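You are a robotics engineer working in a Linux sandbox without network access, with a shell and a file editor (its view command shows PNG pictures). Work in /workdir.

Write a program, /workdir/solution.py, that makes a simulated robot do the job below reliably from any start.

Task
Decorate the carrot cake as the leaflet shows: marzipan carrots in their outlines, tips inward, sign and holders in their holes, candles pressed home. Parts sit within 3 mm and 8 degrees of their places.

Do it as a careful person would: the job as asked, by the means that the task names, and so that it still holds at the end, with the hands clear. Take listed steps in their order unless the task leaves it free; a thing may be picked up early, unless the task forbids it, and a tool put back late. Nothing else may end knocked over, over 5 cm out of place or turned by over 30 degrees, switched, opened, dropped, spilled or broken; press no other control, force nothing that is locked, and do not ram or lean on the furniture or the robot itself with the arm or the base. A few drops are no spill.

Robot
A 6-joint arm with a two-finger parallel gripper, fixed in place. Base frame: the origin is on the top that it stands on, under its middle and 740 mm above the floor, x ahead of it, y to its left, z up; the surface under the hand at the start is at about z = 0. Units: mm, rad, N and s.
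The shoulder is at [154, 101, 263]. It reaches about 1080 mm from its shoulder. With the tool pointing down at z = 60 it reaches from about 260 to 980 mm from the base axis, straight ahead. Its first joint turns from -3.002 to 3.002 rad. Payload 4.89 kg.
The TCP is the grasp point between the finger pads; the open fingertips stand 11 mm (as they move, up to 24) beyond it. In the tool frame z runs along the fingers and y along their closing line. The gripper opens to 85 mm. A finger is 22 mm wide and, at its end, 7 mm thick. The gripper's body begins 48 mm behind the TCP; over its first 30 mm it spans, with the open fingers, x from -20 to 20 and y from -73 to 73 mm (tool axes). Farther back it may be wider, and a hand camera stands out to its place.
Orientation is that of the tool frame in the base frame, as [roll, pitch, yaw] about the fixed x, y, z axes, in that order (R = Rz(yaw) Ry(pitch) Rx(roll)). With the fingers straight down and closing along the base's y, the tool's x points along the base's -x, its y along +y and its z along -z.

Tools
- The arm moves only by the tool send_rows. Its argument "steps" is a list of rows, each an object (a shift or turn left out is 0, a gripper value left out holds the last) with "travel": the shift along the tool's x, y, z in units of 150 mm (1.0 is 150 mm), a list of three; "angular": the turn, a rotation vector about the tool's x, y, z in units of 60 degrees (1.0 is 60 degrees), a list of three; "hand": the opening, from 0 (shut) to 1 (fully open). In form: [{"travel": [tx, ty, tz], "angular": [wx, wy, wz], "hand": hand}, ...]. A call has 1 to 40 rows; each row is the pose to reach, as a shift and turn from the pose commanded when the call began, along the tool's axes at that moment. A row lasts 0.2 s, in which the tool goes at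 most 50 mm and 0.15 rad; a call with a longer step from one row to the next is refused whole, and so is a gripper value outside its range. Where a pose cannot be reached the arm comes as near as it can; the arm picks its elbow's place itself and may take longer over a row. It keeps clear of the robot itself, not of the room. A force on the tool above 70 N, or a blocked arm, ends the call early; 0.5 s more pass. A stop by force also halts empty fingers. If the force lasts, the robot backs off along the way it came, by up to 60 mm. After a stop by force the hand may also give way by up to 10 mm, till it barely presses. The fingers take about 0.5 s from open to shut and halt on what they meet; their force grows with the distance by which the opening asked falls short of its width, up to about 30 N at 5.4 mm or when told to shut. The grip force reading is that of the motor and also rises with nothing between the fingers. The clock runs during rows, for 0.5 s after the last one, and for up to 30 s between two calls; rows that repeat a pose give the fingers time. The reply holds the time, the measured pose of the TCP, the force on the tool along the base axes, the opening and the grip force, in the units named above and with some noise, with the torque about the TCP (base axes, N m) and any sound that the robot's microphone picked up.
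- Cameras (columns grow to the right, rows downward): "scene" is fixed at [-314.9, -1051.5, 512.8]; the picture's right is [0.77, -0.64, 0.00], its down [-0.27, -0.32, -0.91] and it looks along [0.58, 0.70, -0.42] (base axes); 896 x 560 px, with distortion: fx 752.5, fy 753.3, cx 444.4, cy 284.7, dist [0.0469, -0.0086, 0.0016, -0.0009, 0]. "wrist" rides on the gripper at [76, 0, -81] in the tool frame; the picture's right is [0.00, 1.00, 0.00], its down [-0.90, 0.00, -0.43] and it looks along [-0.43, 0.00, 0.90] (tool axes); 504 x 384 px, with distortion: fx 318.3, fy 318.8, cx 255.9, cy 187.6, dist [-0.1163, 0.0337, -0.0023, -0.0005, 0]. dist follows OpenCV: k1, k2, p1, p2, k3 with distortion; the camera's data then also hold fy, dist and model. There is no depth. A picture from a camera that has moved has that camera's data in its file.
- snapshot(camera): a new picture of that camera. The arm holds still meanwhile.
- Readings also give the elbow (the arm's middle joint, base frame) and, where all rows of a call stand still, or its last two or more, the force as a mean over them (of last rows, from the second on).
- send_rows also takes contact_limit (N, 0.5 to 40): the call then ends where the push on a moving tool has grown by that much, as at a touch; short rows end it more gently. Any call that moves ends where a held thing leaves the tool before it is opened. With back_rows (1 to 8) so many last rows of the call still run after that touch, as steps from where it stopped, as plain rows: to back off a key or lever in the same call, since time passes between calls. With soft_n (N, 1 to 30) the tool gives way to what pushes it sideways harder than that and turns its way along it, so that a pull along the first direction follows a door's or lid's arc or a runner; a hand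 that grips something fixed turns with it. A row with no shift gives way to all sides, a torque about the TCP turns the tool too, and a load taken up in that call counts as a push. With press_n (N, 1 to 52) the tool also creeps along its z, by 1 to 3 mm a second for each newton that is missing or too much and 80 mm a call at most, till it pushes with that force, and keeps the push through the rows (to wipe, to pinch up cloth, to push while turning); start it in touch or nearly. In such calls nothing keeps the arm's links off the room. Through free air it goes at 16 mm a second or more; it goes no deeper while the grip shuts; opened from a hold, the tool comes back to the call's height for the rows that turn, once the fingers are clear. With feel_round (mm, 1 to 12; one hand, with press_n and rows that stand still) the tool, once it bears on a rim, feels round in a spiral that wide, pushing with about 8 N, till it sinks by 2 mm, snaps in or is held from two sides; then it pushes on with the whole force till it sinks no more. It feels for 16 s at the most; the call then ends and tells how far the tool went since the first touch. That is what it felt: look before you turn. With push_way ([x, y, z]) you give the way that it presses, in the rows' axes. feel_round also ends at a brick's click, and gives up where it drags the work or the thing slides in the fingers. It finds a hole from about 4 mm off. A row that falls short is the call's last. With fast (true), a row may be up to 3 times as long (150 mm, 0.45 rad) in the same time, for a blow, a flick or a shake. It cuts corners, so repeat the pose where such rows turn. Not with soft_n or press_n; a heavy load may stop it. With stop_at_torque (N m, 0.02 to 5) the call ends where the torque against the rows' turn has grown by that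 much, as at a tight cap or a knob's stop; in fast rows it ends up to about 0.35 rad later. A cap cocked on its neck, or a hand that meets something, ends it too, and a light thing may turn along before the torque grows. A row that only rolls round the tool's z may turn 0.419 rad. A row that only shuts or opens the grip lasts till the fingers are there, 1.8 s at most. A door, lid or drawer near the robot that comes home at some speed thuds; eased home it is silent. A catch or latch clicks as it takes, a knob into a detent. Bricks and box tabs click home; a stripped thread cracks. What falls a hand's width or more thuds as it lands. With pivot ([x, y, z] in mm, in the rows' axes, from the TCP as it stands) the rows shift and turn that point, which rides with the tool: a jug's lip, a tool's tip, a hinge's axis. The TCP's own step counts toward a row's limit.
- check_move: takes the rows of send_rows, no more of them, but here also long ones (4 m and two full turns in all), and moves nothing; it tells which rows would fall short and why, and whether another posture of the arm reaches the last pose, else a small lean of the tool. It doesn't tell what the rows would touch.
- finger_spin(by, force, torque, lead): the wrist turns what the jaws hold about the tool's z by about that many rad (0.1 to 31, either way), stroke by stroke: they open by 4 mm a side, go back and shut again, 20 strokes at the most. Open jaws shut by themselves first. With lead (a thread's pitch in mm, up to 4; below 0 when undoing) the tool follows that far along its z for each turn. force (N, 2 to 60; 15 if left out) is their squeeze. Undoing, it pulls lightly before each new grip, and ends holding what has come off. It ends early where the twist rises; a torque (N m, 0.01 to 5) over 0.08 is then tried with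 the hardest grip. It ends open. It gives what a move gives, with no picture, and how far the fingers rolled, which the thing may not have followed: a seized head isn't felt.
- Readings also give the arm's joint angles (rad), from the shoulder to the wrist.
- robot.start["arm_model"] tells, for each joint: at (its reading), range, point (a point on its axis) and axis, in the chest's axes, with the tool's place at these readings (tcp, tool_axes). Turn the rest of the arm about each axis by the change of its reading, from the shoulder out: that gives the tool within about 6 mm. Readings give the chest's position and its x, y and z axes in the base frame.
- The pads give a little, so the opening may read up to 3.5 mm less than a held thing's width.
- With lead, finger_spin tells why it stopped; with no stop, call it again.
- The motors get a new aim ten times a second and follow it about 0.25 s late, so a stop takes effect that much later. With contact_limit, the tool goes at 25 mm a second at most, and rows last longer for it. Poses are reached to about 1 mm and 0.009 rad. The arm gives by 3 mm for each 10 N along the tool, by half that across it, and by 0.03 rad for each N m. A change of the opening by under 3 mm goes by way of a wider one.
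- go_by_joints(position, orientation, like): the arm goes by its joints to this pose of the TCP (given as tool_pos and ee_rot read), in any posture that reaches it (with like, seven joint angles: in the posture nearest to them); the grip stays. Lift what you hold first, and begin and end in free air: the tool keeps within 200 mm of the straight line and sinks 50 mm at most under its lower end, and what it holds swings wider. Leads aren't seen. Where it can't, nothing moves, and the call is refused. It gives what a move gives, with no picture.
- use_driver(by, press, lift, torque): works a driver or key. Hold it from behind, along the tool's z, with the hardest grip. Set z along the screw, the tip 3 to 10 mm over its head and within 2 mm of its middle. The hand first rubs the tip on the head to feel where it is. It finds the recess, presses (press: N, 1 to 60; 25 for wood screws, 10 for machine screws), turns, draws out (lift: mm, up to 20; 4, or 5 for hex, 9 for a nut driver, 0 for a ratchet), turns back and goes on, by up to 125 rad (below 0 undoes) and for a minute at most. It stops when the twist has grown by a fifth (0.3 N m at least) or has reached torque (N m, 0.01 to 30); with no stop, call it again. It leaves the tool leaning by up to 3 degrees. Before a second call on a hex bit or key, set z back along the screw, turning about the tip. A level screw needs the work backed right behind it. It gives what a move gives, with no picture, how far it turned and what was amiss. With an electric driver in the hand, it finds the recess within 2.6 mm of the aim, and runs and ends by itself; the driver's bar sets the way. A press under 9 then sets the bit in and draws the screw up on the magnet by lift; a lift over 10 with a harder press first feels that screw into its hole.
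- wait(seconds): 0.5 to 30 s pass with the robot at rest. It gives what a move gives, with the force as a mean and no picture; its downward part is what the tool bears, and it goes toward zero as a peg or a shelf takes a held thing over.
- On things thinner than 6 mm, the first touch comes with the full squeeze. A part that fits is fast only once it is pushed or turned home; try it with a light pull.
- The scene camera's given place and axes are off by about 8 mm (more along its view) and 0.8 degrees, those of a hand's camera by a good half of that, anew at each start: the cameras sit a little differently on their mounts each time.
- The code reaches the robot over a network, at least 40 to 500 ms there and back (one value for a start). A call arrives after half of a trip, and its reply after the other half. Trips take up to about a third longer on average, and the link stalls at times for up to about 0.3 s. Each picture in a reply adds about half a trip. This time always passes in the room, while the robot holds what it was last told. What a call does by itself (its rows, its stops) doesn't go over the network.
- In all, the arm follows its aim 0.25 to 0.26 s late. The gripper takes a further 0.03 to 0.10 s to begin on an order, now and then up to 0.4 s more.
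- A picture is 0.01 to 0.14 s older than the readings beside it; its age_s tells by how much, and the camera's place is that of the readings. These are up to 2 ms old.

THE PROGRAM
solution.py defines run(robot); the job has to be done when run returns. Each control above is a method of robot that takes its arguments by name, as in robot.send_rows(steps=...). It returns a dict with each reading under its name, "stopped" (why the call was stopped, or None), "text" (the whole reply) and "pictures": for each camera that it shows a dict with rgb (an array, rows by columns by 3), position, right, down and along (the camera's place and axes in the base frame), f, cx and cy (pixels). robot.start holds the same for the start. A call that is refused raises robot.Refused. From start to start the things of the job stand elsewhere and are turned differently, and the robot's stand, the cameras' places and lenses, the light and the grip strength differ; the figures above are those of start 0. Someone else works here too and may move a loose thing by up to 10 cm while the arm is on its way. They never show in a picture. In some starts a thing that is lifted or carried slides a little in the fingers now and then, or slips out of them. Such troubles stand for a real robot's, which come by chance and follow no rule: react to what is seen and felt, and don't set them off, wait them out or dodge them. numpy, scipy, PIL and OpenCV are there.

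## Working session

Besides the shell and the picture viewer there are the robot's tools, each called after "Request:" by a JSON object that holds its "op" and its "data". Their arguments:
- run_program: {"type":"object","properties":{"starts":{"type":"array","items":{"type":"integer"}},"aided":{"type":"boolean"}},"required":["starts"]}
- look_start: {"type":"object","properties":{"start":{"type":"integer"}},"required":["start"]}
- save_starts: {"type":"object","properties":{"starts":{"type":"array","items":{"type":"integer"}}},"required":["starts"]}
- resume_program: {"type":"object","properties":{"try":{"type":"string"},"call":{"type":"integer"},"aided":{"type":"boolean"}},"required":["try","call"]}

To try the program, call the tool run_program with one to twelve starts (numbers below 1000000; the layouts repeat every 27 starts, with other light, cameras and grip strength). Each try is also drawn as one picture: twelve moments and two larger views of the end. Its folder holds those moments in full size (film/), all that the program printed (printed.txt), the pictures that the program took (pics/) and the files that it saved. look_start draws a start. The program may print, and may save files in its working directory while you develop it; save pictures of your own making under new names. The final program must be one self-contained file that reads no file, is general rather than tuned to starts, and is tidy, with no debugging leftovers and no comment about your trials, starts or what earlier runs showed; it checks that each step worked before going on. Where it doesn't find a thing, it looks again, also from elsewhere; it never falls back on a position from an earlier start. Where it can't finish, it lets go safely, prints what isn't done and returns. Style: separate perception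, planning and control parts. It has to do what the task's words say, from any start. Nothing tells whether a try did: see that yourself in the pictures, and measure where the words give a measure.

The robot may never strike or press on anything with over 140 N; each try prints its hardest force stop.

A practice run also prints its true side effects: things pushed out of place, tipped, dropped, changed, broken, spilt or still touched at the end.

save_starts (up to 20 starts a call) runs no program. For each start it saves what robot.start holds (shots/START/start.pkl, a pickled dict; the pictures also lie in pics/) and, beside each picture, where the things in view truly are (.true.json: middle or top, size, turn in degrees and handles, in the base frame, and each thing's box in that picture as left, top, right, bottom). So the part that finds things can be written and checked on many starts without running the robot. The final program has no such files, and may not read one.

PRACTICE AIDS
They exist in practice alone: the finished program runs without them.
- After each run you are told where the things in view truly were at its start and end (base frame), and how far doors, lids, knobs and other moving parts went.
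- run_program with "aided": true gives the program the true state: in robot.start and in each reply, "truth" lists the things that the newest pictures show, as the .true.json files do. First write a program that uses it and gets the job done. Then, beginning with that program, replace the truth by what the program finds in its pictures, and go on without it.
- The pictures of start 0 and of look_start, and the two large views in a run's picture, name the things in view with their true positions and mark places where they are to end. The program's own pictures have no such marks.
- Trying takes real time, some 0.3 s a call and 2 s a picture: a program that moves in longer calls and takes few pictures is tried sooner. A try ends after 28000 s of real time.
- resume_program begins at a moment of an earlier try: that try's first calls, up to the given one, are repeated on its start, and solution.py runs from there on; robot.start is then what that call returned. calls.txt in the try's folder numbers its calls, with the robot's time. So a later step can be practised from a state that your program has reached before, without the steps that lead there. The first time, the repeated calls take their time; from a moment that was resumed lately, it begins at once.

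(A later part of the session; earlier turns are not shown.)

```bash
cd /workdir; ls; wc -l src/*; ls dev
```

```text
dev
pics
py
runs
shots
solution.py
src
start0
   174 src/00_head.py
    56 src/10_hand.py
    44 src/15_things.py
   143 src/16_kinds.py
    89 src/17_world.py
   204 src/20_view.py
   192 src/22_find.py
   201 src/24_parts.py
    75 src/30_plan_arm.py
   135 src/32_plan_path.py
   346 src/34_plan_grasp.py
    96 src/40_arm.py
   303 src/50_scout.py
   280 src/60_hands.py
  2338 total
ba0.py
ba1.py
base0.py
base1.py
build.py
cal.pkl
carrot_fits.pkl
carrots.pkl
crops.py
ed.py
ev.sh
ex1.py
ex2.py
ex3.py
ex4.py
ex5.py
ex6.py
fit_shape.py
ih.py
lay.py
lib.py
mk_carrots.py
mont.py
probe.py
probe2.py
rec.py
rect0.py
shots.py
solution_012.py
src_015
survey.py
t.py
t_26.py
t_board.py
t_cal.py
t_dbg.py
t_dbg2.py
t_det.py
t_ex2.py
t_exam.py
t_hold.py
t_map.py
t_plan.py
t_pr2.py
t_prof.py
t_seat.py
t_shade.py
t_shade2.py
t_shape.py
t_surv.py
t_why.py
truth.py
worlds.pkl
```

```bash
cd /workdir; cat src/00_head* src/10_hand* src/15_things* src/16_kinds* src/17_world*
```

```text
"""Decorates the carrot cake in the leaflet's order: carrots, holders, sign, candles.

The file has five parts: geometry, the shapes of things, perception, planning and control, and ends
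with the job itself. Lengths are in mm, angles in rad, and a pose is a 4 x 4 matrix.
"""
import re
from contextlib import suppress
from dataclasses import dataclass, field, replace
from functools import cached_property, lru_cache
from itertools import chain, islice, product
from typing import Callable

import cv2
import numpy as np
from scipy import ndimage
from scipy.spatial import ConvexHull, KDTree
from scipy.spatial.transform import Rotation

# ======================================================================================
# Geometry
# ======================================================================================

X, Y, Z = np.eye(3)
DEG = np.pi / 180


def unit(v):
    v = np.asarray(v, float)
    return v / np.maximum(np.linalg.norm(v, axis=-1, keepdims=True), 1e-9)


def dot(a, b):
    return np.sum(a * b, axis=-1)


def pose_of(rotation, position):
    """Pose(s) from rotation matrices and positions, which broadcast."""
    rotation, position = np.asarray(rotation, float), np.asarray(position, float)
    pose = np.zeros(np.broadcast_shapes(rotation.shape[:-2], position.shape[:-1]) + (4, 4))
    pose[..., :3, :3], pose[..., :3, 3], pose[..., 3, 3] = rotation, position, 1
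    return pose


def shift(vector):
    return pose_of(np.eye(3), vector)


def turn(axis, angle=1.0):
    """Turn(s) about an axis through the origin; without an angle, the axis is a rotation vector."""
    vector = np.asarray(angle, float)[..., None] * np.asarray(axis, float)
    matrix = Rotation.from_rotvec(vector.reshape(-1, 3)).as_matrix()
    return pose_of(matrix.reshape(vector.shape + (3,)), np.zeros(3))


def inverse(pose):
    rotation = np.swapaxes(pose[..., :3, :3], -1, -2)
    return pose_of(rotation, -(rotation @ pose[..., :3, 3:])[..., 0])


def carry(pose, points):
    """Points of a frame, given in the frame in which its pose is given."""
    points = np.asarray(points, float)
    if points.ndim == 1:
        return pose[..., :3, :3] @ points + pose[..., :3, 3]
    return points @ np.swapaxes(pose[..., :3, :3], -1, -2) + pose[..., None, :3, 3]


def nudged(pose, step):
    """The pose, shifted by step[:3] and turned by step[3:], both in its own axes."""
    return pose @ shift(step[:3]) @ turn(step[3:6])


def rotation_vector(pose):
    return Rotation.from_matrix(pose[..., :3, :3]).as_rotvec()


def angle_between(a, b):
    return np.arccos(np.clip(dot(unit(a), unit(b)), -1, 1))


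def gap(a, b):
    return float(np.linalg.norm(np.asarray(a) - b))


def alike(a, b, distance, angle):
    """Whether poses are less than a distance and an angle apart."""
    trace = np.sum(a[..., :3, :3] * b[..., :3, :3], axis=(-1, -2))
    return (np.linalg.norm((a - b)[..., :3, 3], axis=-1) < distance) & (trace > 1 + 2 * np.cos(angle))


def straight(start, goal, stride):
    """Poses from after the start to the goal, at most `stride` mm and 0.1 rad apart."""
    move = inverse(start) @ goal
    count = int(max(np.linalg.norm(move[:3, 3]) / stride, np.linalg.norm(rotation_vector(move)) / 0.1)) + 1
    shares = np.arange(1, count + 1)[:, None] / count
    return start @ shift(shares * move[:3, 3]) @ turn(shares * rotation_vector(move))


def frame_along(z_axis, position):
    """A pose with the given z axis and a level y axis."""
    z_axis = unit(z_axis)
    y_axis = unit(np.cross(Z, z_axis)) if abs(z_axis[2]) < 0.9999 else Y
    return pose_of(np.stack([np.cross(y_axis, z_axis), y_axis, z_axis], axis=1), position)


def grid(*axes):
    return np.array(list(product(*axes)), float)


def corners(low, high):
    return grid(*zip(low, high))


def circle(radius, height=0.0, count=24):
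    angle = np.arange(count) * 2 * np.pi / count
    return np.stack([radius * np.cos(angle), radius * np.sin(angle), np.full(count, height)], axis=1)


def lathe(*stations):
    """Points on circles round z, one for each (radius, height)."""
    return np.concatenate([circle(radius, height) for radius, height in stations])


def beads(start, end, radius, count):
    """A row of spheres (x, y, z, radius)."""
    return np.c_[np.linspace(start, end, count), np.full(count, float(radius))]


@dataclass
class Solid:
    """A box (three half sizes), or a cylinder round z (two); a tube has its wall's middle at `ring`."""

    pose: np.ndarray
    half: np.ndarray
    ring: float = 0.0

    @classmethod
    def box(cls, frame, low, high):
        return cls(frame @ shift(np.add(low, high) / 2), np.subtract(high, low) / 2)

    @classmethod
    def cylinder(cls, frame, radius, low, high, ring=0.0):
        return cls(frame @ shift([0, 0, (low + high) / 2]), np.array([radius, (high - low) / 2]), ring)

    def moved(self, frame):
        return Solid(frame @ self.pose, self.half, self.ring)

    def points(self):
        """A few points all over the surface."""
        if len(self.half) == 3:
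            return carry(self.pose, grid(*[(-1, 0, 1)] * 3) * self.half)
        return carry(self.pose, np.concatenate([circle(self.half[0], end * self.half[1], 8) for end in (-1, 0, 1)]))

    def distance(self, points):
        """Signed distance of points from the surface."""
        local = self.pose[:3, :3].T @ points.reshape(-1, 3).T - (self.pose[:3, 3] @ self.pose[:3, :3])[:, None]
        if len(self.half) == 2:
            local = np.stack([np.sqrt(local[0] ** 2 + local[1] ** 2) - self.ring, local[2]])
        over = np.abs(local) - self.half[:, None]
        outside = np.sqrt(np.sum(np.maximum(over, 0) ** 2, axis=0))
        return (outside + np.minimum(over.max(axis=0), 0)).reshape(points.shape[:-1])


def clearance(solids, clouds, most, radii=0.0):
    """How far each cloud of points (or of spheres) keeps from all solids, cut off at `most`."""
    flat = clouds.reshape(-1, *clouds.shape[-2:])
    middles = (flat[:, 0] + flat[:, -1] + flat[:, flat.shape[1] // 2]) / 3
    reach = np.max(np.linalg.norm(flat - middles[:, None], axis=-1) + radii, axis=-1)
    least = np.full(len(flat), float(most))
    for solid in solids:
        near = solid.distance(middles) - reach < least
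        if near.any():
            least[near] = np.minimum(least[near], (solid.distance(flat[near]) - radii).min(axis=-1))
    return least.reshape(clouds.shape[:-2])

# ======================================================================================
# Shapes: the robot
# ======================================================================================

FULL_OPENING = 85.0
PAD_HALF_WIDTH = 11.0
PAD_LENGTH = 37.5
CAMERA_MOUNT = shift([76.9, 0, -82.9]) @ turn(Y, -25.5 * DEG) @ turn(Z, 90 * DEG)
TOOL_DOWN = turn(Y, np.pi)
ROBOT_STAND = [Solid.box(np.eye(4), [-120, -220, 60], [160, 120, 100]),
               Solid.cylinder(np.eye(4), 125, 0, 60),
               Solid.cylinder(shift([60, 0, 0]), 76, 100, 330),
               Solid.cylinder(shift([-75, -180, 0]), 30, 100, 1200)]


def fingertip(opening):
    """How far the fingertips stand beyond the TCP."""
    return 23.9 - 57 + np.sqrt(57 ** 2 - (opening / 2 - 6.5) ** 2)


def both_fingers(points):
    return np.concatenate([points, points * np.r_[1, -1, np.ones(points.shape[1] - 2)]])


def finger_boxes(opening):
    """Pad, finger and knuckle on the tool's +y side, as (low, high) corners."""
    inner, tip = opening / 2, fingertip(opening)
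    return [([-PAD_HALF_WIDTH, inner, tip - PAD_LENGTH], [PAD_HALF_WIDTH, inner + 7, tip]),
            ([-PAD_HALF_WIDTH, inner + 7, tip - PAD_LENGTH], [PAD_HALF_WIDTH, inner + 13.5, tip - 6]),
            ([-15, inner, tip - 58], [15, inner + 31, tip - PAD_LENGTH])]


@lru_cache(maxsize=None)
def finger_points(opening):
    """Points on the surface of both fingers; the tips' eight corners come first."""
    inner, tip = opening / 2, fingertip(opening)
    across, edges = np.linspace(-PAD_HALF_WIDTH, PAD_HALF_WIDTH, 7), [-PAD_HALF_WIDTH, PAD_HALF_WIDTH]
    levels = tip - np.array([6, 11, 17, 23, 30, 37])
    rest = np.concatenate([grid(across[1:-1], [inner, inner + 7], [tip]),
                           grid(across[::2], [inner + 13.5], levels),
                           grid(edges, [inner, inner + 7], levels)])
    return np.concatenate([both_fingers(grid(edges, [inner, inner + 7], [tip])), both_fingers(rest)])


@lru_cache(maxsize=None)
def hand_spheres(opening):
    """Spheres that cover the hand behind its fingers, camera included."""
    inner, tip = opening / 2, fingertip(opening)
    knuckle, elbow = [inner + 24, tip - 48], [55 + 0.08 * opening, -67 - 0.22 * opening]
    side = [beads([x, inner + 8, tip - 45], [x, *knuckle], 9, 3) for x in (-8, 8)]
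    side += [beads([x, *knuckle], [x, *elbow], 10, 5) for x in (-8, 8)]
    side += [beads([0, 12, -66], [0, 24, -84], 23, 2), beads([0, inner + 8, tip - 58], [0, 14, -75], 17, 2),
             beads([-42, 8, -91], [-42, 8, -108], 17, 2), beads([79, 7, -98], [58, 0, -113], 20, 2)]
    return np.concatenate([both_fingers(np.concatenate(side)), beads([0, 0, -118], [0, 0, -178], 42, 3)])



# ======================================================================================
# Shapes: the board and the cake
# ======================================================================================

# The board's frame lies on the table under its middle, x toward the leaflet and y toward the paper.
BOARD_HALF = np.array([150.0, 235.0])
BOARD_TOP = 10.0
PAPER = np.array([[-131.0, 135.0], [49.0, 225.0]])
RACK_HOLES_X = (-105, -50, 5, 60)
CANDLE_RACK_Y = -210
SIGN_STAND = np.array([97.0, 180.0])
WORK_AREA = np.array([[-350.0, -450.0], [175.0, 430.0]])
CLUTTER_HEIGHT = 105.0


def furniture(board):
    """The board, its racks, the leaflet and the room behind it."""
    leaflet = board @ shift([163, 0, 0]) @ turn(Y, 27 * DEG)
    return [Solid.box(board, [*-BOARD_HALF, -20], [*BOARD_HALF, BOARD_TOP]),
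            Solid.box(board, [-121, -165, 0], [76, -135, 31]),
            Solid.box(board, [-121, -225, 0], [76, -195, 22]),
            Solid.box(board, [82, 145, 0], [112, 215, 26]),
            Solid.box(leaflet, [0, -212, 0], [30, 212, 300]),
            Solid.box(board, [355, -1500, 0], [600, 1500, 1500]),
            Solid.box(board, [135, -1500, 620], [600, 1500, 1500])]


# The cake's frame lies on its axis, level with the middle of its rings, x toward the sign's holes.
RING_LEVEL = 68.8
RING_RADIUS = 6.5
ICING_LEVEL = -2.0
OUTLINE_LEVEL = -0.3
HOLDER_HOLES = np.array([[38.18, 38.18, 0], [38.18, -38.18, 0], [-38.18, -38.18, 0], [-38.18, 38.18, 0]])
SIGN_HOLES = np.array([[64.0, 18, 0], [64.0, -18, 0]])
RINGS = np.concatenate([HOLDER_HOLES, SIGN_HOLES])
OUTLINE_HEADINGS = (90 * DEG, 180 * DEG, 270 * DEG)
OUTLINE = np.array([[18, 0], [20, 5], [52, 11.2], [70, 10.5], [70, -10.5], [52, -11.2], [20, -5]])
CAKE_SOLIDS = [Solid.cylinder(np.eye(4), 105, -RING_LEVEL, -54),
               Solid.cylinder(np.eye(4), 82, -RING_LEVEL, ICING_LEVEL),
               Solid.cylinder(np.eye(4), 4.5, ICING_LEVEL, 4.5, ring=77.5),
               *(Solid.cylinder(shift(ring), RING_RADIUS, ICING_LEVEL, 1) for ring in RINGS)]
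TABLE = Solid.box(np.eye(4), [-2000, -2000, -100], [2000, 2000, 0])


# ======================================================================================
# Shapes: the decorations, each in a frame whose z is up when it sits on the cake
# ======================================================================================


@dataclass(eq=False)
class Grip:
    """A way to pinch a thing: along a frame's y axis, touching it on a stretch of that frame's z axis."""

    frame: np.ndarray
    length: float
    width: float
    spins: dict             # the turns about that stretch (degrees) that will do, with their costs


@dataclass(eq=False)
class Kind:
    """A sort of decoration."""

    name: str
    colour: str             # the colour by which it is spotted
    pieces: list            # its convex pieces, as (colour, points on the surface)
    solids: list            # what the hand keeps clear of
    middles: list           # where its origin may be, seen from the middle of its patch of colour
    rests: list             # turns in which it can lie on a level surface
    leans: list             # turns in which it may lie against something
    grips: list             # ways to pinch it, best first
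    seats: list             # its places in the cake's frame
    leeway: tuple           # how far (mm, degrees) it may seem to be off its seat
    depth: float            # how far it goes into its seat
    drops: dict             # heights above its seat at which it may be let go, with their costs
    awkward: Callable       # how badly it will lie when let go, by the upward direction in its frame
    round: bool = False     # whether it is alike all round its z axis

    @cached_property
    def points(self):
        return np.concatenate([points for _, points in self.pieces])

    @cached_property
    def skin(self):
        return np.concatenate([solid.points() for solid in self.solids])

    @cached_property
    def shell(self):
        """Points all over its surface, about 3 mm apart."""
        corners_of = np.concatenate([points[ConvexHull(points).simplices] for _, points in self.pieces])
        points = np.linspace(corners_of, np.roll(corners_of, 1, axis=1), 30).reshape(-1, 3)
        return points[np.unique(np.round(points / 3), axis=0, return_index=True)[1]]

    @cached_property
    def halves(self):
        """The shell on either side of the origin, along the thing's length."""
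        ahead = self.shell[:, np.ptp(self.shell, axis=0).argmax()] > -1
        return [self.shell[ahead], self.shell[~ahead]]

    def height(self, up):
        """How high its origin is above a surface on which it lies with a direction of its frame upward."""
        return -(up @ self.points.T).min(axis=-1)


def carrot_section(x, radius):
    """A slice of the carrot, which is flattened underneath."""
    y, z, _ = circle(radius).T
    return np.c_[np.full(len(y), x), y, np.maximum(0.93 * z + 0.8 * radius, 0) - 6.5]


def carrot_leaf(side):
    root, end = np.array([8.5, 1.2 * side, -0.3]), np.array([15.5, 4.35 * side, 0.4])
    return carry(frame_along(end - root, root), lathe((1.6, 0), (1.6, gap(root, end))))


def carrot_awkwardness(up):
    """A carrot falls flat unless it is rolled too far; from a steep pitch it falls any way."""
    roll, pitch = np.arctan2(np.abs(up[..., 1]), up[..., 2]) / DEG, np.abs(angle_between(up, X) / DEG - 90)
    return np.where(roll < 34, roll / 25, 3 + roll / 30) + (pitch / 40) ** 2 + 2 * (pitch > 52)


def holder_awkwardness(up):
    """A holder falls on its side unless its cup is far down."""
    tilt = angle_between(up, Z) / DEG
    return np.abs(tilt - 90) / 30 + 4 * (tilt > 108)


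ANY_SPIN = dict.fromkeys(range(0, 360, 15), 0.0)
FLAT_SPIN = {0: 0.0, 180: 0.0}

CARROT_MIDDLE = -5.0
CARROT_LEVEL = -0.5
CARROT = Kind(
    "carrot", "orange",
    pieces=[("orange", np.concatenate([carrot_section(*station) for station in
                                       ((-26.7, 1.5), (-24.6, 2.8), (4.2, 8.15), (8.2, 5.8), (9.3, 3))])),
            *(("green", carrot_leaf(side)) for side in (-1, 0, 1))],
    solids=[Solid.box(np.eye(4), [-10, -8, -6.5], [17, 8, 6.5]), Solid.box(np.eye(4), [-27, -5, -6.5], [-10, 5, 2])],
    middles=[[0, 0, 0], [4, 0, 0]],
    rests=[np.eye(4), turn(X, np.pi) @ turn(Y, 16 * DEG)],
    leans=[turn(X, angle * DEG) for angle in (-135, -110, -60, 60, 110, 135)],
    grips=[Grip(shift([2, 0, 0]) @ turn(Y, 90 * DEG), 10, 16,
                {spin + half: abs(spin) / 30 for spin in (-45, -30, -15, 0, 15, 30, 45) for half in (0, 180)}),
           Grip(shift([2, 0, 0]) @ turn(Y, 90 * DEG), 10, 14,
                {spin + half: abs(spin) / 20 for spin in (-24, -12, 0, 12, 24) for half in (90, 270)})],
    seats=[turn(Z, heading) @ shift([44 - CARROT_MIDDLE, 0, CARROT_LEVEL + 6.5]) for heading in OUTLINE_HEADINGS],
    leeway=(2.0, 6), depth=0, drops={0: 0.0, 1.5: 1.0}, awkward=carrot_awkwardness)

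HOLDER_TIP = -26.0
HOLDER = Kind(
    "holder", "white",
    pieces=[("white", lathe((8, 7), (8, -3.4), (6.6, -6))), ("white", lathe((2, -6), (2, -21.4), (0.7, HOLDER_TIP)))],
    solids=[Solid.cylinder(np.eye(4), 8, -6, 7), Solid.cylinder(np.eye(4), 2, HOLDER_TIP, -6)],
    middles=[[0, 0, 0]],
    rests=[turn(Y, 90 * DEG), turn(Y, np.pi), np.eye(4)],
    leans=[turn(Y, angle * DEG) for angle in (40, 65, 115, 140)],
    grips=[Grip(shift([0, 0, 1.5]), 11, 16, ANY_SPIN), Grip(shift([0, 0, -17]), 9, 4, ANY_SPIN)],
    seats=[shift(hole + 7.2 * Z) for hole in HOLDER_HOLES],
    leeway=(2.5, 12), depth=20, drops={0: 0.0, 3: 0.2, 6: 0.6}, awkward=holder_awkwardness, round=True)

SIGN_FOOT = -58.0
SIGN = Kind(
    "sign", "pink",
    pieces=[("pink", corners([-2, -35, -18], [2, 35, 18]))],
    solids=[Solid.box(np.eye(4), [-2, -35, -18], [2, 35, 18]), Solid.box(np.eye(4), [-2, -20, SIGN_FOOT], [2, 20, -18])],
    middles=grid([0], [-26, -13, 0, 13, 26], [-10, 0, 10]),
    rests=[turn(Y, 90 * DEG), turn(Y, -90 * DEG)],
    leans=[],
    grips=[Grip(shift([0, 0, 5]) @ turn(Z, 90 * DEG), 22, 4, FLAT_SPIN), Grip(np.eye(4), 16, 70, FLAT_SPIN)],
    seats=[shift(SIGN_HOLES.mean(axis=0) + 33.2 * Z)],
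    leeway=(3.5, 8), depth=26, drops={0: 0.0, 5: 0.5}, awkward=lambda up: 4 - 4 * np.abs(up[..., 0]))

CANDLE_FOOT = -31.0
CANDLE = Kind(
    "candle", "blue",
    pieces=[("stripes", lathe((4, CANDLE_FOOT), (4, 27), (1.8, 31)))],
    solids=[Solid.cylinder(np.eye(4), 4, CANDLE_FOOT, 31), Solid.cylinder(np.eye(4), 0.6, 31, 37)],
    middles=grid([0], [0], np.arange(-28, 29, 7)),
    rests=[turn(Y, 90 * DEG), np.eye(4)],
    leans=[turn(Y, 75 * DEG), turn(Y, 105 * DEG)],
    grips=[Grip(shift([0, 0, height]), length, 8, ANY_SPIN) for height, length in ((14, 22), (0, 10), (-20, 10))],
    seats=[seat @ shift([0, 0, -2 - CANDLE_FOOT]) for seat in HOLDER.seats],
    leeway=(4.5, 9), depth=9, drops={0: 0.0}, awkward=lambda up: 5 * np.abs(up[..., 2]), round=True)

LEAFLET_ORDER = (CARROT, HOLDER, SIGN, CANDLE)


@dataclass(eq=False)
class Part:
    """A thing to put on the cake. Its seat is the place on the cake in which it was seen to sit."""

    kind: Kind
    pose: np.ndarray
    seat: int = None
    sure: bool = True
    failures: int = 0
    tried: tuple = ()       # the tool's poses in which it has been pinched or shoved

    @property
    def position(self):
        return self.pose[:3, 3]


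@dataclass
class World:
    """What is known of the things on the table; the pose of the held one is in the tool's frame."""

    board: np.ndarray = None
    cake: np.ndarray = None
    parts: list = field(default_factory=list)
    held: Part = None

    def loose(self, kind):
        return [part for part in self.parts if part.kind is kind and part.seat is None]

    def seated(self, kind=None):
        return [part for part in self.parts if kind in (None, part.kind) and part.seat is not None]

    def wanted(self, kind):
        """How many of a kind the cake still lacks."""
        return len(self.free_seats(kind))

    def move_cake(self, pose):
        for part in self.seated():
            part.pose = pose @ inverse(self.cake) @ part.pose
        self.cake = pose

    def free_seats(self, kind):
        return sorted(set(range(len(kind.seats))) - {part.seat for part in self.seated(kind)})

    def on_cake(self, part):
        return gap(part.position, self.cake[:3, 3]) < 85

    def put_in(self, part, seat):
        part.pose, part.seat, part.sure = self.cake @ part.kind.seats[seat], seat, True

    def fits_seat(self, kind, pose, seat, proud=2.5):
        """Whether a thing in a pose is in a place on the cake, standing out by `proud` mm at most."""
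        off = inverse(self.cake @ kind.seats[seat]) @ pose
        turned = angle_between(off[:3, 2], Z) if kind.round else np.linalg.norm(rotation_vector(off))
        return np.hypot(*off[:2, 3]) < kind.leeway[0] and -4 < off[2, 3] < proud and turned < kind.leeway[1] * DEG

    def seat_under(self, part):
        """The free hole in which a loose thing stands, if it does."""
        return next((seat for seat in self.free_seats(part.kind)
                     if part.kind.depth and self.fits_seat(part.kind, part.pose, seat, part.kind.depth - 3)), None)

    def fixtures(self):
        board = [] if self.board is None else furniture(self.board)
        cake = [] if self.cake is None else [solid.moved(self.cake) for solid in CAKE_SOLIDS]
        return [TABLE, *board, *cake]

    def solids(self, *without):
        parts = [part for part in self.parts if part not in without]
        return self.fixtures() + [solid.moved(part.pose) for part in parts for solid in part.kind.solids]

    def near(self, kind, point, reach):
        """The known parts of a kind within reach of a point, nearest first."""
        parts = [part for part in self.parts if part.kind is kind and gap(part.position, point) < reach]
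        return sorted(parts, key=lambda part: gap(part.position, point))

    def in_sight(self, eyes, points, without=(), skip=2.0, margin=-0.3):
        """Whether the lines from points toward eyes are free, but for their first `skip` mm."""
        steps = skip + np.linspace(0, 11.5, 18)[:, None] ** 2
        lines = points[..., None, :] + unit(eyes - points)[..., None, :] * steps
        unsure = [part for part in self.parts if not part.sure]
        return clearance(self.solids(*without, *unsure)[1:] + ROBOT_STAND, lines, margin + 1) > margin

    def ground(self, points):
        """The height of the table, board, racks or cake under or over points."""
        levels = np.arange(0, 90.0)
        columns = points[..., None, :] * [1, 1, 0] + levels[:, None] * Z
        inside = [solid.distance(columns) < 0.5 for solid in self.fixtures()]
        return np.max(levels * np.any(inside, axis=0), axis=-1)
```

```bash
cd /workdir; cat src/20_view* src/22_find*
```

```text
# ======================================================================================
# Perception
# ======================================================================================


def ramp(values, low, high):
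    """0 at `low`, 1 at `high`, and level beyond them."""
    return np.clip((values - low) / (high - low), 0, 1)


def band(values, middle, width):
    """1 within `width` of the middle, and 0 beyond twice that."""
    return ramp(np.abs(values - middle), 2 * width, width)


# Colours go by brightness and by tones: the logarithms of red and of blue over green, 0 for white.
TABLE_TONES = np.array([-0.10, -0.025])
COLOURS = {
    "wood": lambda light, red, blue: band(red, 0.29, 0.11) * band(blue, -0.38, 0.14),
    "table": lambda light, red, blue: ramp(red, -0.02, -0.06) * band(blue, -0.03, 0.08) * ramp(light, 40, 70),
    "cream": lambda light, red, blue: band(red, 0.03, 0.06) * band(blue, -0.06, 0.08) * ramp(light, 90, 130),
    "ring": lambda light, red, blue: ramp(red - blue, 0.33, 0.83) * ramp(red, 0.06, 0.18),
    "outline": lambda light, red, blue: ramp(-red - blue, 0.12, 0.85) * ramp(red, 0.04, -0.02),
    "orange": lambda light, red, blue: ramp(red, 0.38, 0.58) * ramp(blue, -0.3, -0.55),
    "green": lambda light, red, blue: ramp(red, -0.05, -0.3) * ramp(blue, -0.15, -0.35),
    "pink": lambda light, red, blue: ramp(red, 0.15, 0.45) * ramp(blue, 0.0, 0.2),
    "blue": lambda light, red, blue: ramp(blue - red, 0.3, 0.55),
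    "stripes": lambda light, red, blue: np.maximum(ramp(blue - red, 0.15, 0.3), COLOURS["white"](light, red, blue)),
    "white": lambda light, red, blue: (ramp(red, -0.075, -0.03) * ramp(red, 0.16, 0.07) * ramp(light, 25, 50)
                                       * ramp(blue + 0.8 * np.maximum(red - 0.02, 0), -0.055, -0.02)
                                       * ramp(blue, 0.1, 0.05)),
}


class View:
    """A picture with its camera's lens and pose."""

    def __init__(self, picture, tool=None, opening=None, mount=None):
        self.rgb = picture["rgb"].astype(np.float32)
        self.focal = np.array([picture["f"], picture.get("fy", picture["f"])])
        self.centre = np.array([picture["cx"], picture["cy"]])
        self.lens = np.array(picture.get("dist", np.zeros(5)), float)
        self.size = np.array(self.rgb.shape[1::-1])
        self.tool, self.opening = tool, opening
        self.cast, self.colours = np.array([0.02, -0.05]), {}
        if tool is None:
            axes = np.stack([picture[name] for name in ("right", "down", "along")], axis=1)
            self.camera = pose_of(Rotation.from_matrix(axes).as_matrix(), picture["position"])
        else:
            self.camera = tool @ mount

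    @property
    def eye(self):
        return self.camera[:3, 3]

    def project(self, points, camera=None):
        """Pixels of points; those far outside the field of view land far outside the picture."""
        camera = self.camera if camera is None else camera
        local = (points - camera[:3, 3]) @ camera[:3, :3]
        x, y = np.moveaxis(local[..., :2] / np.maximum(local[..., 2:], 1e-3), -1, 0)
        k1, k2, p1, p2, k3 = self.lens
        square = np.minimum(x * x + y * y, 1.6)
        gain = 1 + square * (k1 + square * (k2 + square * k3)) + 2 * np.clip(p1 * y + p2 * x, -0.1, 0.1)
        return self.centre + self.focal * np.stack([x * gain + p2 * square, y * gain + p1 * square], axis=-1)

    def rays(self, pixels):
        (fx, fy), (cx, cy) = self.focal, self.centre
        matrix = np.array([[fx, 0, cx], [0, fy, cy], [0, 0, 1]])
        flat = cv2.undistortPoints(np.array(pixels, float).reshape(-1, 1, 2), matrix, self.lens)[:, 0]
        return unit(np.c_[flat, np.ones(len(flat))] @ self.camera[:3, :3].T)

    def on_level(self, pixels, height):
        rays = self.rays(pixels)
        return self.eye + rays * (height - self.eye[2]) / np.minimum(rays[:, 2:], -1e-3)

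    def scale(self, point):
        """Pixels for each mm at a point."""
        return self.focal[0] / max((point - self.eye) @ self.camera[:3, 2], 1.0)

    @staticmethod
    def read(image, pixels):
        """Values between the pixels of an image, 0 outside it."""
        where = np.clip(pixels, -9, 9999).astype(np.float32).reshape(-1, pixels.shape[-2], 2)
        values = cv2.remap(image, where, None, cv2.INTER_LINEAR)
        return values.reshape(pixels.shape[:-1] + image.shape[2:])

    @cached_property
    def tones(self):
        """Brightness, and the logarithms of red and of blue over green."""
        red, green, blue = np.moveaxis(cv2.GaussianBlur(self.rgb, (0, 0), 0.6) + 4, -1, 0)
        return green, np.log(red / green), np.log(blue / green)

    def colour(self, name):
        """How well each pixel fits a colour, from 0 to 1."""
        key = (name, *self.cast)
        if key not in self.colours:
            light, red, blue = self.tones
            fit = COLOURS[name](light, red - self.cast[0], blue - self.cast[1])
            if name == "white":
                fit = np.where(self.rgb.max(axis=-1) > 251, self._highlights(), fit)
            self.colours[key] = fit.astype(np.float32)
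        return self.colours[key]

    def _highlights(self):
        """Overexposed patches that are too small to be the paper or the icing."""
        glaring = (self.rgb.max(axis=-1) > 251).astype(np.uint8)
        size = int(22 * self.focal[0] / max(self.eye[2] - 20, 100))
        wide = cv2.morphologyEx(glaring, cv2.MORPH_OPEN, cv2.getStructuringElement(cv2.MORPH_ELLIPSE, (size, size)))
        _, patches = cv2.connectedComponents(glaring)
        return ~np.isin(patches, patches[wide > 0]) & (self.rgb.min(axis=-1) > 225)

    def uncovered(self, shapes, margin):
        """1 where none of some convex shapes, each given by points, comes within `margin` pixels."""
        mask = np.ones(self.rgb.shape[:2], np.uint8)
        for points in shapes:
            if np.all((points - self.eye) @ self.camera[:3, 2] > 5):
                cv2.fillConvexPoly(mask, cv2.convexHull(np.round(self.project(points)).astype(np.int32)), 0)
        return cv2.erode(mask, np.ones((2 * margin + 1,) * 2, np.uint8)).astype(np.float32)

    @cached_property
    def clear(self):
        """1 where the hand does not hide the view, else 0."""
        if self.tool is None:
            return self.uncovered([], 0)
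        boxes = [corners(low, high) for low, high in finger_boxes(self.opening)]
        boxes += [box * [1, -1, 1] for box in boxes] + [corners([-20, -66, -70], [20, 66, -46])]
        return self.uncovered([carry(self.tool, box) for box in boxes], 4)


@dataclass
class Marks:
    """Points of a thing that a view shows at some pixels, as measured along some directions."""

    view: View
    points: np.ndarray
    pixels: np.ndarray
    directions: np.ndarray
    weight: float = 1.0

    def misfit(self, pose):
        return dot(self.view.project(carry(pose, self.points)) - self.pixels, self.directions)

    def slopes(self, pose, frame):
        """How the misfit grows as the thing shifts and turns along a frame's axes."""
        points = carry(pose, self.points)
        moved = self.view.project(points + 0.01 * frame[:3, :3].T[:, None]) - self.view.project(points)
        along = dot(moved, self.directions).T / 0.01
        return np.c_[along, np.cross(carry(inverse(frame), points), along)]


@dataclass
class Belief:
    """A pose that a thing is thought to have, with spreads of shift and turn along a frame's axes."""

    pose: np.ndarray
    spread: np.ndarray
    axes: np.ndarray = field(default_factory=lambda: np.eye(4))

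    def rows(self, pose):
        """Slopes and misfits, for nudges of the pose."""
        to_axes = self.axes[:3, :3].T
        off = np.r_[to_axes @ (pose - self.pose)[:3, 3], to_axes @ rotation_vector(pose @ inverse(self.pose))]
        spread = np.asarray(self.spread, float)
        return np.kron(np.eye(2), to_axes @ pose[:3, :3]) / spread[:, None], off / spread


def robust_weights(marks, misfit, tolerance):
    return marks.weight / np.sqrt(1 + (misfit / tolerance) ** 2)


def solve(rows):
    """The step that removes most of the misfit, for pairs of slopes and misfits."""
    slopes, misfits = map(np.concatenate, zip(*rows))
    return -np.linalg.lstsq(slopes, misfits, rcond=None)[0]


def adjust(pose, all_marks, belief, tolerance):
    """The pose that best agrees with marks and belief; misfits beyond `tolerance` px count for less."""
    for _ in range(2):
        rows = [belief.rows(pose)]
        for marks in all_marks:
            misfit = marks.misfit(pose)
            weights = robust_weights(marks, misfit, tolerance)
            rows.append((marks.slopes(pose, pose) * weights[:, None], misfit * weights))
        pose = nudged(pose, solve(rows))
    return pose


def along_polygon(vertices, spacing):
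    """Evenly spaced points on a closed polygon, and its direction at each."""
    points, directions = [], []
    for a, b in zip(vertices, np.roll(vertices, -1, axis=0)):
        count = max(round(gap(a, b) / spacing), 1)
        points.append(a + (b - a) * ((np.arange(count) + 0.5) / count)[:, None])
        directions.append(np.tile(unit(b - a), (count, 1)))
    return np.concatenate(points), np.concatenate(directions)


def normals_in(view, points, directions):
    """Unit vectors in the picture at right angles to lines through points."""
    along = unit(view.project(points + 0.1 * directions) - view.project(points))
    return along[:, ::-1] * [1, -1]


class Plan:
    """Colour evidence from some views, laid out on a level plane."""

    def __init__(self, views, colours, middle, reach, cell):
        self.cell, steps = cell, np.arange(-reach, reach + cell / 2, cell)
        self.points = middle + np.stack(np.broadcast_arrays(steps[None], steps[:, None], 0), axis=-1)
        total, count = 0, 0
        for view in views:
            pixels = view.project(self.points)
            layers = np.stack([view.clear * view.colour(name) for name in colours] + [view.clear], axis=-1)
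            values = view.read(layers, pixels)
            total, count = total + values[..., :-1], count + values[..., -1:]
        self.evidence = (total / np.maximum(count, 1)).astype(np.float32)

    def match(self, pattern, radius, turns):
        """The pose at which a pattern (points -> weights of the colours) fits best, and its score."""
        half = int(radius / self.cell)
        steps = np.arange(-half, half + 1) * self.cell
        flat = np.stack(np.meshgrid(steps, steps), axis=-1)
        best = (-np.inf, None)
        for angle in np.arange(turns) * 2 * np.pi / turns:
            weights = pattern(flat @ turn(Z, angle)[:2, :2]).astype(np.float32)
            scores = cv2.matchTemplate(self.evidence, weights, cv2.TM_CCORR) / np.maximum(weights, 0).sum()
            _, score, _, (column, row) = cv2.minMaxLoc(scores)
            if score > best[0]:
                best = (score, shift(self.points[row + half, column + half]) @ turn(Z, angle))
        return best[1], best[0]


def within(points, low, high):
    return np.all((points > low) & (points < high), axis=-1)


def board_pattern(points):
    """Weights of wood, table and cream round the board's middle."""
    board, paper = within(points, -BOARD_HALF, BOARD_HALF), within(points, *PAPER)
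    border = within(points, -BOARD_HALF - 50, BOARD_HALF + 50) & ~board
    leaflet = border & within(points, [BOARD_HALF[0], -200], [np.inf, 200])
    areas = np.stack([board & ~paper, paper, border & ~leaflet, leaflet], axis=-1)
    return areas @ np.array([[1, -1, 0], [-1, -1, 1], [-1, 0.3, 0], [-0.5, -0.5, 0.5]])


def find_board(views):
    """The board's rough pose, or None."""
    plan = Plan(views, ("wood", "table", "cream"), np.array([300, 0, BOARD_TOP]), 1050, 5.0)
    pose, score = plan.match(board_pattern, 350, 120)
    return shift([0, 0, -BOARD_TOP]) @ pose if score > 0.25 else None


def border_marks(view, world, reach):
    """Where the wood ends at the board's edge and at the paper, sought up to `reach` mm to either side."""
    marks, steps = [], np.linspace(-reach - 2, reach + 2, 41)
    for (low, high), sense, step_down in (((-BOARD_HALF, BOARD_HALF), 1, BOARD_TOP), (PAPER, -1, 0)):
        points, directions = along_polygon(corners([*low, BOARD_TOP], [*high, BOARD_TOP])[[0, 4, 6, 2]], 10)
        outward = sense * np.cross(directions, Z)
        points[:, 2] -= step_down * (dot(carry(inverse(world.board), view.eye) - points, outward) > 0)
        pixels = view.project(carry(world.board, points[:, None] + outward[:, None] * steps[:, None]))
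        wood = view.read(view.colour("wood"), pixels)
        fall = np.minimum(wood[:, :-8], wood[:, 2:-6]) - np.maximum(wood[:, 6:-2], wood[:, 8:])
        fall = np.maximum(fall - 0.5, 0) * (view.read(view.clear, pixels).min(axis=1, keepdims=True) > 0.5)
        fall *= np.abs(np.arange(fall.shape[1]) - fall.argmax(axis=1)[:, None]) < 4
        found = points + outward * (fall @ steps[4:-4] / np.maximum(fall.sum(axis=1), 1e-6))[:, None]
        placed = carry(world.board, points)
        seen = (fall.sum(axis=1) > 0) & world.in_sight(view.eye, placed + Z)
        normals = normals_in(view, placed, directions @ world.board[:3, :3].T)
        marks.append(Marks(view, points[seen], view.project(carry(world.board, found))[seen], normals[seen]))
    return [some for some in marks if len(some.points)]


def fit_board(views, world):
    """The board's pose near the believed one, and the count of marks that bear it out."""
    belief, trial = Belief(world.board, [15, 15, 0.01, 1e-5, 1e-5, 0.03]), World(world.board, world.cake)
    for reach in (60, 40, 25, 12, 6, 4):
        marks = [some for view in views for some in border_marks(view, trial, reach)]
        trial.board = adjust(trial.board, marks, belief, reach / 5)
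    return trial.board, sum(np.sum(np.abs(some.misfit(trial.board)) < 3) for some in marks)


def colour_cast(views, board):
    """The tones that white has in these views, as told by the table round the board."""
    points = grid(np.arange(-280, 140, 8), np.arange(-330, 300, 8), [0])
    points = carry(board, points[~within(points[:, :2], -BOARD_HALF - 40, BOARD_HALF + 40)])
    samples = []
    for view in views:
        pixels = view.project(points)
        light, red, blue = (view.read(tone, pixels) for tone in view.tones)
        plain = (view.read(view.clear, pixels) > 0.9) & (light > 70) & (light < 245) & (red < 0.02)
        samples.append(np.c_[red, blue][plain])
    samples = np.concatenate(samples)
    return np.median(samples, axis=0) - TABLE_TONES if len(samples) > 50 else views[0].cast


def outline_points(spacing):
    """Points on the three outlines in the cake's frame, and the lines' directions there."""
    points, directions = along_polygon(np.c_[OUTLINE, np.full(len(OUTLINE), OUTLINE_LEVEL)], spacing)
    turns = turn(Z, np.array(OUTLINE_HEADINGS))
    return carry(turns, points).reshape(-1, 3), carry(turns, directions).reshape(-1, 3)


def cake_pattern(points):
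    """Weights of ring, outline and cream on the cake's top; it may be decorated or bare."""
    ring = KDTree(RINGS[:, :2]).query(points)[0] < RING_RADIUS + 1
    line = KDTree(outline_points(1.0)[0][:, :2]).query(points)[0]
    icing = (np.linalg.norm(points, axis=-1) < 72) & ~ring & (line > 3)
    areas = np.stack([ring, line < 3, icing, icing & (line > 11)], axis=-1)
    return areas @ np.array([[4, 0, 0], [0, 6, 0], [0, -0.6, 0.15], [-0.8, 0, 0]])


def spot_cake(view, near, reach):
    """The rough pose of what looks most like the cake within `reach` of a point, and its score."""
    middle = np.array([*near[:2], BOARD_TOP + RING_LEVEL])
    return Plan([view], ("ring", "outline", "cream"), middle, reach + 80, 2.5).match(cake_pattern, 75, 90)


def ring_marks(view, cake, free):
    """The middles of those rings that a view shows whole."""
    patch = grid(*[np.arange(-9, 9.1, 0.75)] * 2, [0])
    patch = patch[np.linalg.norm(patch, axis=1) < 9]
    middles = RINGS.copy()
    for _ in range(5):
        pixels = view.project(carry(cake, middles[:, None] + patch))
        weights = view.read(view.colour("ring"), pixels)
        middles += weights @ patch / np.maximum(weights.sum(axis=1, keepdims=True), 1)
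    share = weights.mean(axis=1) / (RING_RADIUS / 9) ** 2
    whole = (view.read(free, pixels).min(axis=1) > 0.5) & (share > 0.65) & (share < 1.5)
    return Marks(view, np.repeat(RINGS[whole], 2, axis=0),
                 np.repeat(view.project(carry(cake, middles[whole])), 2, axis=0),
                 np.tile(np.eye(2), (whole.sum(), 1)), weight=3.0)


def outline_marks(view, cake, free, reach):
    """The middle of the outlines' piping, sought up to `reach` mm to either side."""
    points, directions = outline_points(6.0)
    across, steps = np.cross(directions, Z), np.linspace(-reach, reach, 21)
    pixels = view.project(carry(cake, points[:, None] + across[:, None] * steps[:, None]))
    profile = view.read(view.colour("outline"), pixels)
    weights = np.maximum(profile - 0.5 * profile.max(axis=1, keepdims=True), 0)
    seen = (profile.max(axis=1) > 0.12) & (view.read(free, pixels).min(axis=1) > 0.5)
    seen &= weights[:, [0, -1]].max(axis=1) == 0
    found = points + across * (weights @ steps / np.maximum(weights.sum(axis=1), 1e-6))[:, None]
    normals = normals_in(view, carry(cake, points), directions @ cake[:3, :3].T)
    return Marks(view, points[seen], view.project(carry(cake, found))[seen], normals[seen])


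def cake_marks(views, cake, covers, reach):
    """Marks on the cake's top wherever none of the convex shapes in `covers` hides it."""
    marks = []
    for view in views:
        free = view.clear * view.uncovered(covers, 1)
        marks += [ring_marks(view, cake, free), outline_marks(view, cake, free, reach)]
    return [some for some in marks if len(some.points)]


def fit_cake(views, belief, covers=()):
    """The cake's pose near a believed one, and the marks that bear it out."""
    cake = belief.pose
    for reach, tolerance in ((7, 3), (6, 2), (5, 1), (3.5, 0.7), (3, 0.5)):
        marks = cake_marks(views, cake, covers, reach)
        cake = adjust(cake, marks, belief, tolerance)
    return cake, marks


def support(all_marks, pose):
    """The weighted count of marks that agree with a pose."""
    return sum(marks.weight * np.sum(np.abs(marks.misfit(pose)) < 1) for marks in all_marks)


def cake_alone(view, near):
    """The cake's pose by one close view of its bare top, and the marks; None if it is not there."""
    cake, marks = fit_cake([view], Belief(spot_cake(view, near, 130)[0], [10, 10, 6, 0.1, 0.1, 0.1]))
    return (cake, marks) if support(marks, cake) > 45 else None


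def calibrate(views, all_marks, cake):
    """The camera's mount and the cake's pose that bring marks from several views into line."""
    mount = CAMERA_MOUNT
    nominal = Belief(CAMERA_MOUNT, [8, 8, 8, 0.015, 0.015, 0.015])
    for tolerance in (10, 10, 3, 1, 0.5, 0.5, 0.5):
        slopes, misfits = nominal.rows(mount)
        rows = [(np.c_[np.zeros((6, 6)), slopes], misfits)]
        for marks in all_marks:
            misfit = marks.misfit(cake)
            weights = robust_weights(marks, misfit, tolerance)
            slopes = np.c_[marks.slopes(cake, cake), -marks.slopes(cake, marks.view.camera)]
            rows.append((slopes * weights[:, None], misfit * weights))
        step = solve(rows)
        cake, mount = nudged(cake, step[:6]), nudged(mount, step[6:])
        for view in views:
            view.camera = view.tool @ mount
    return mount, cake
```

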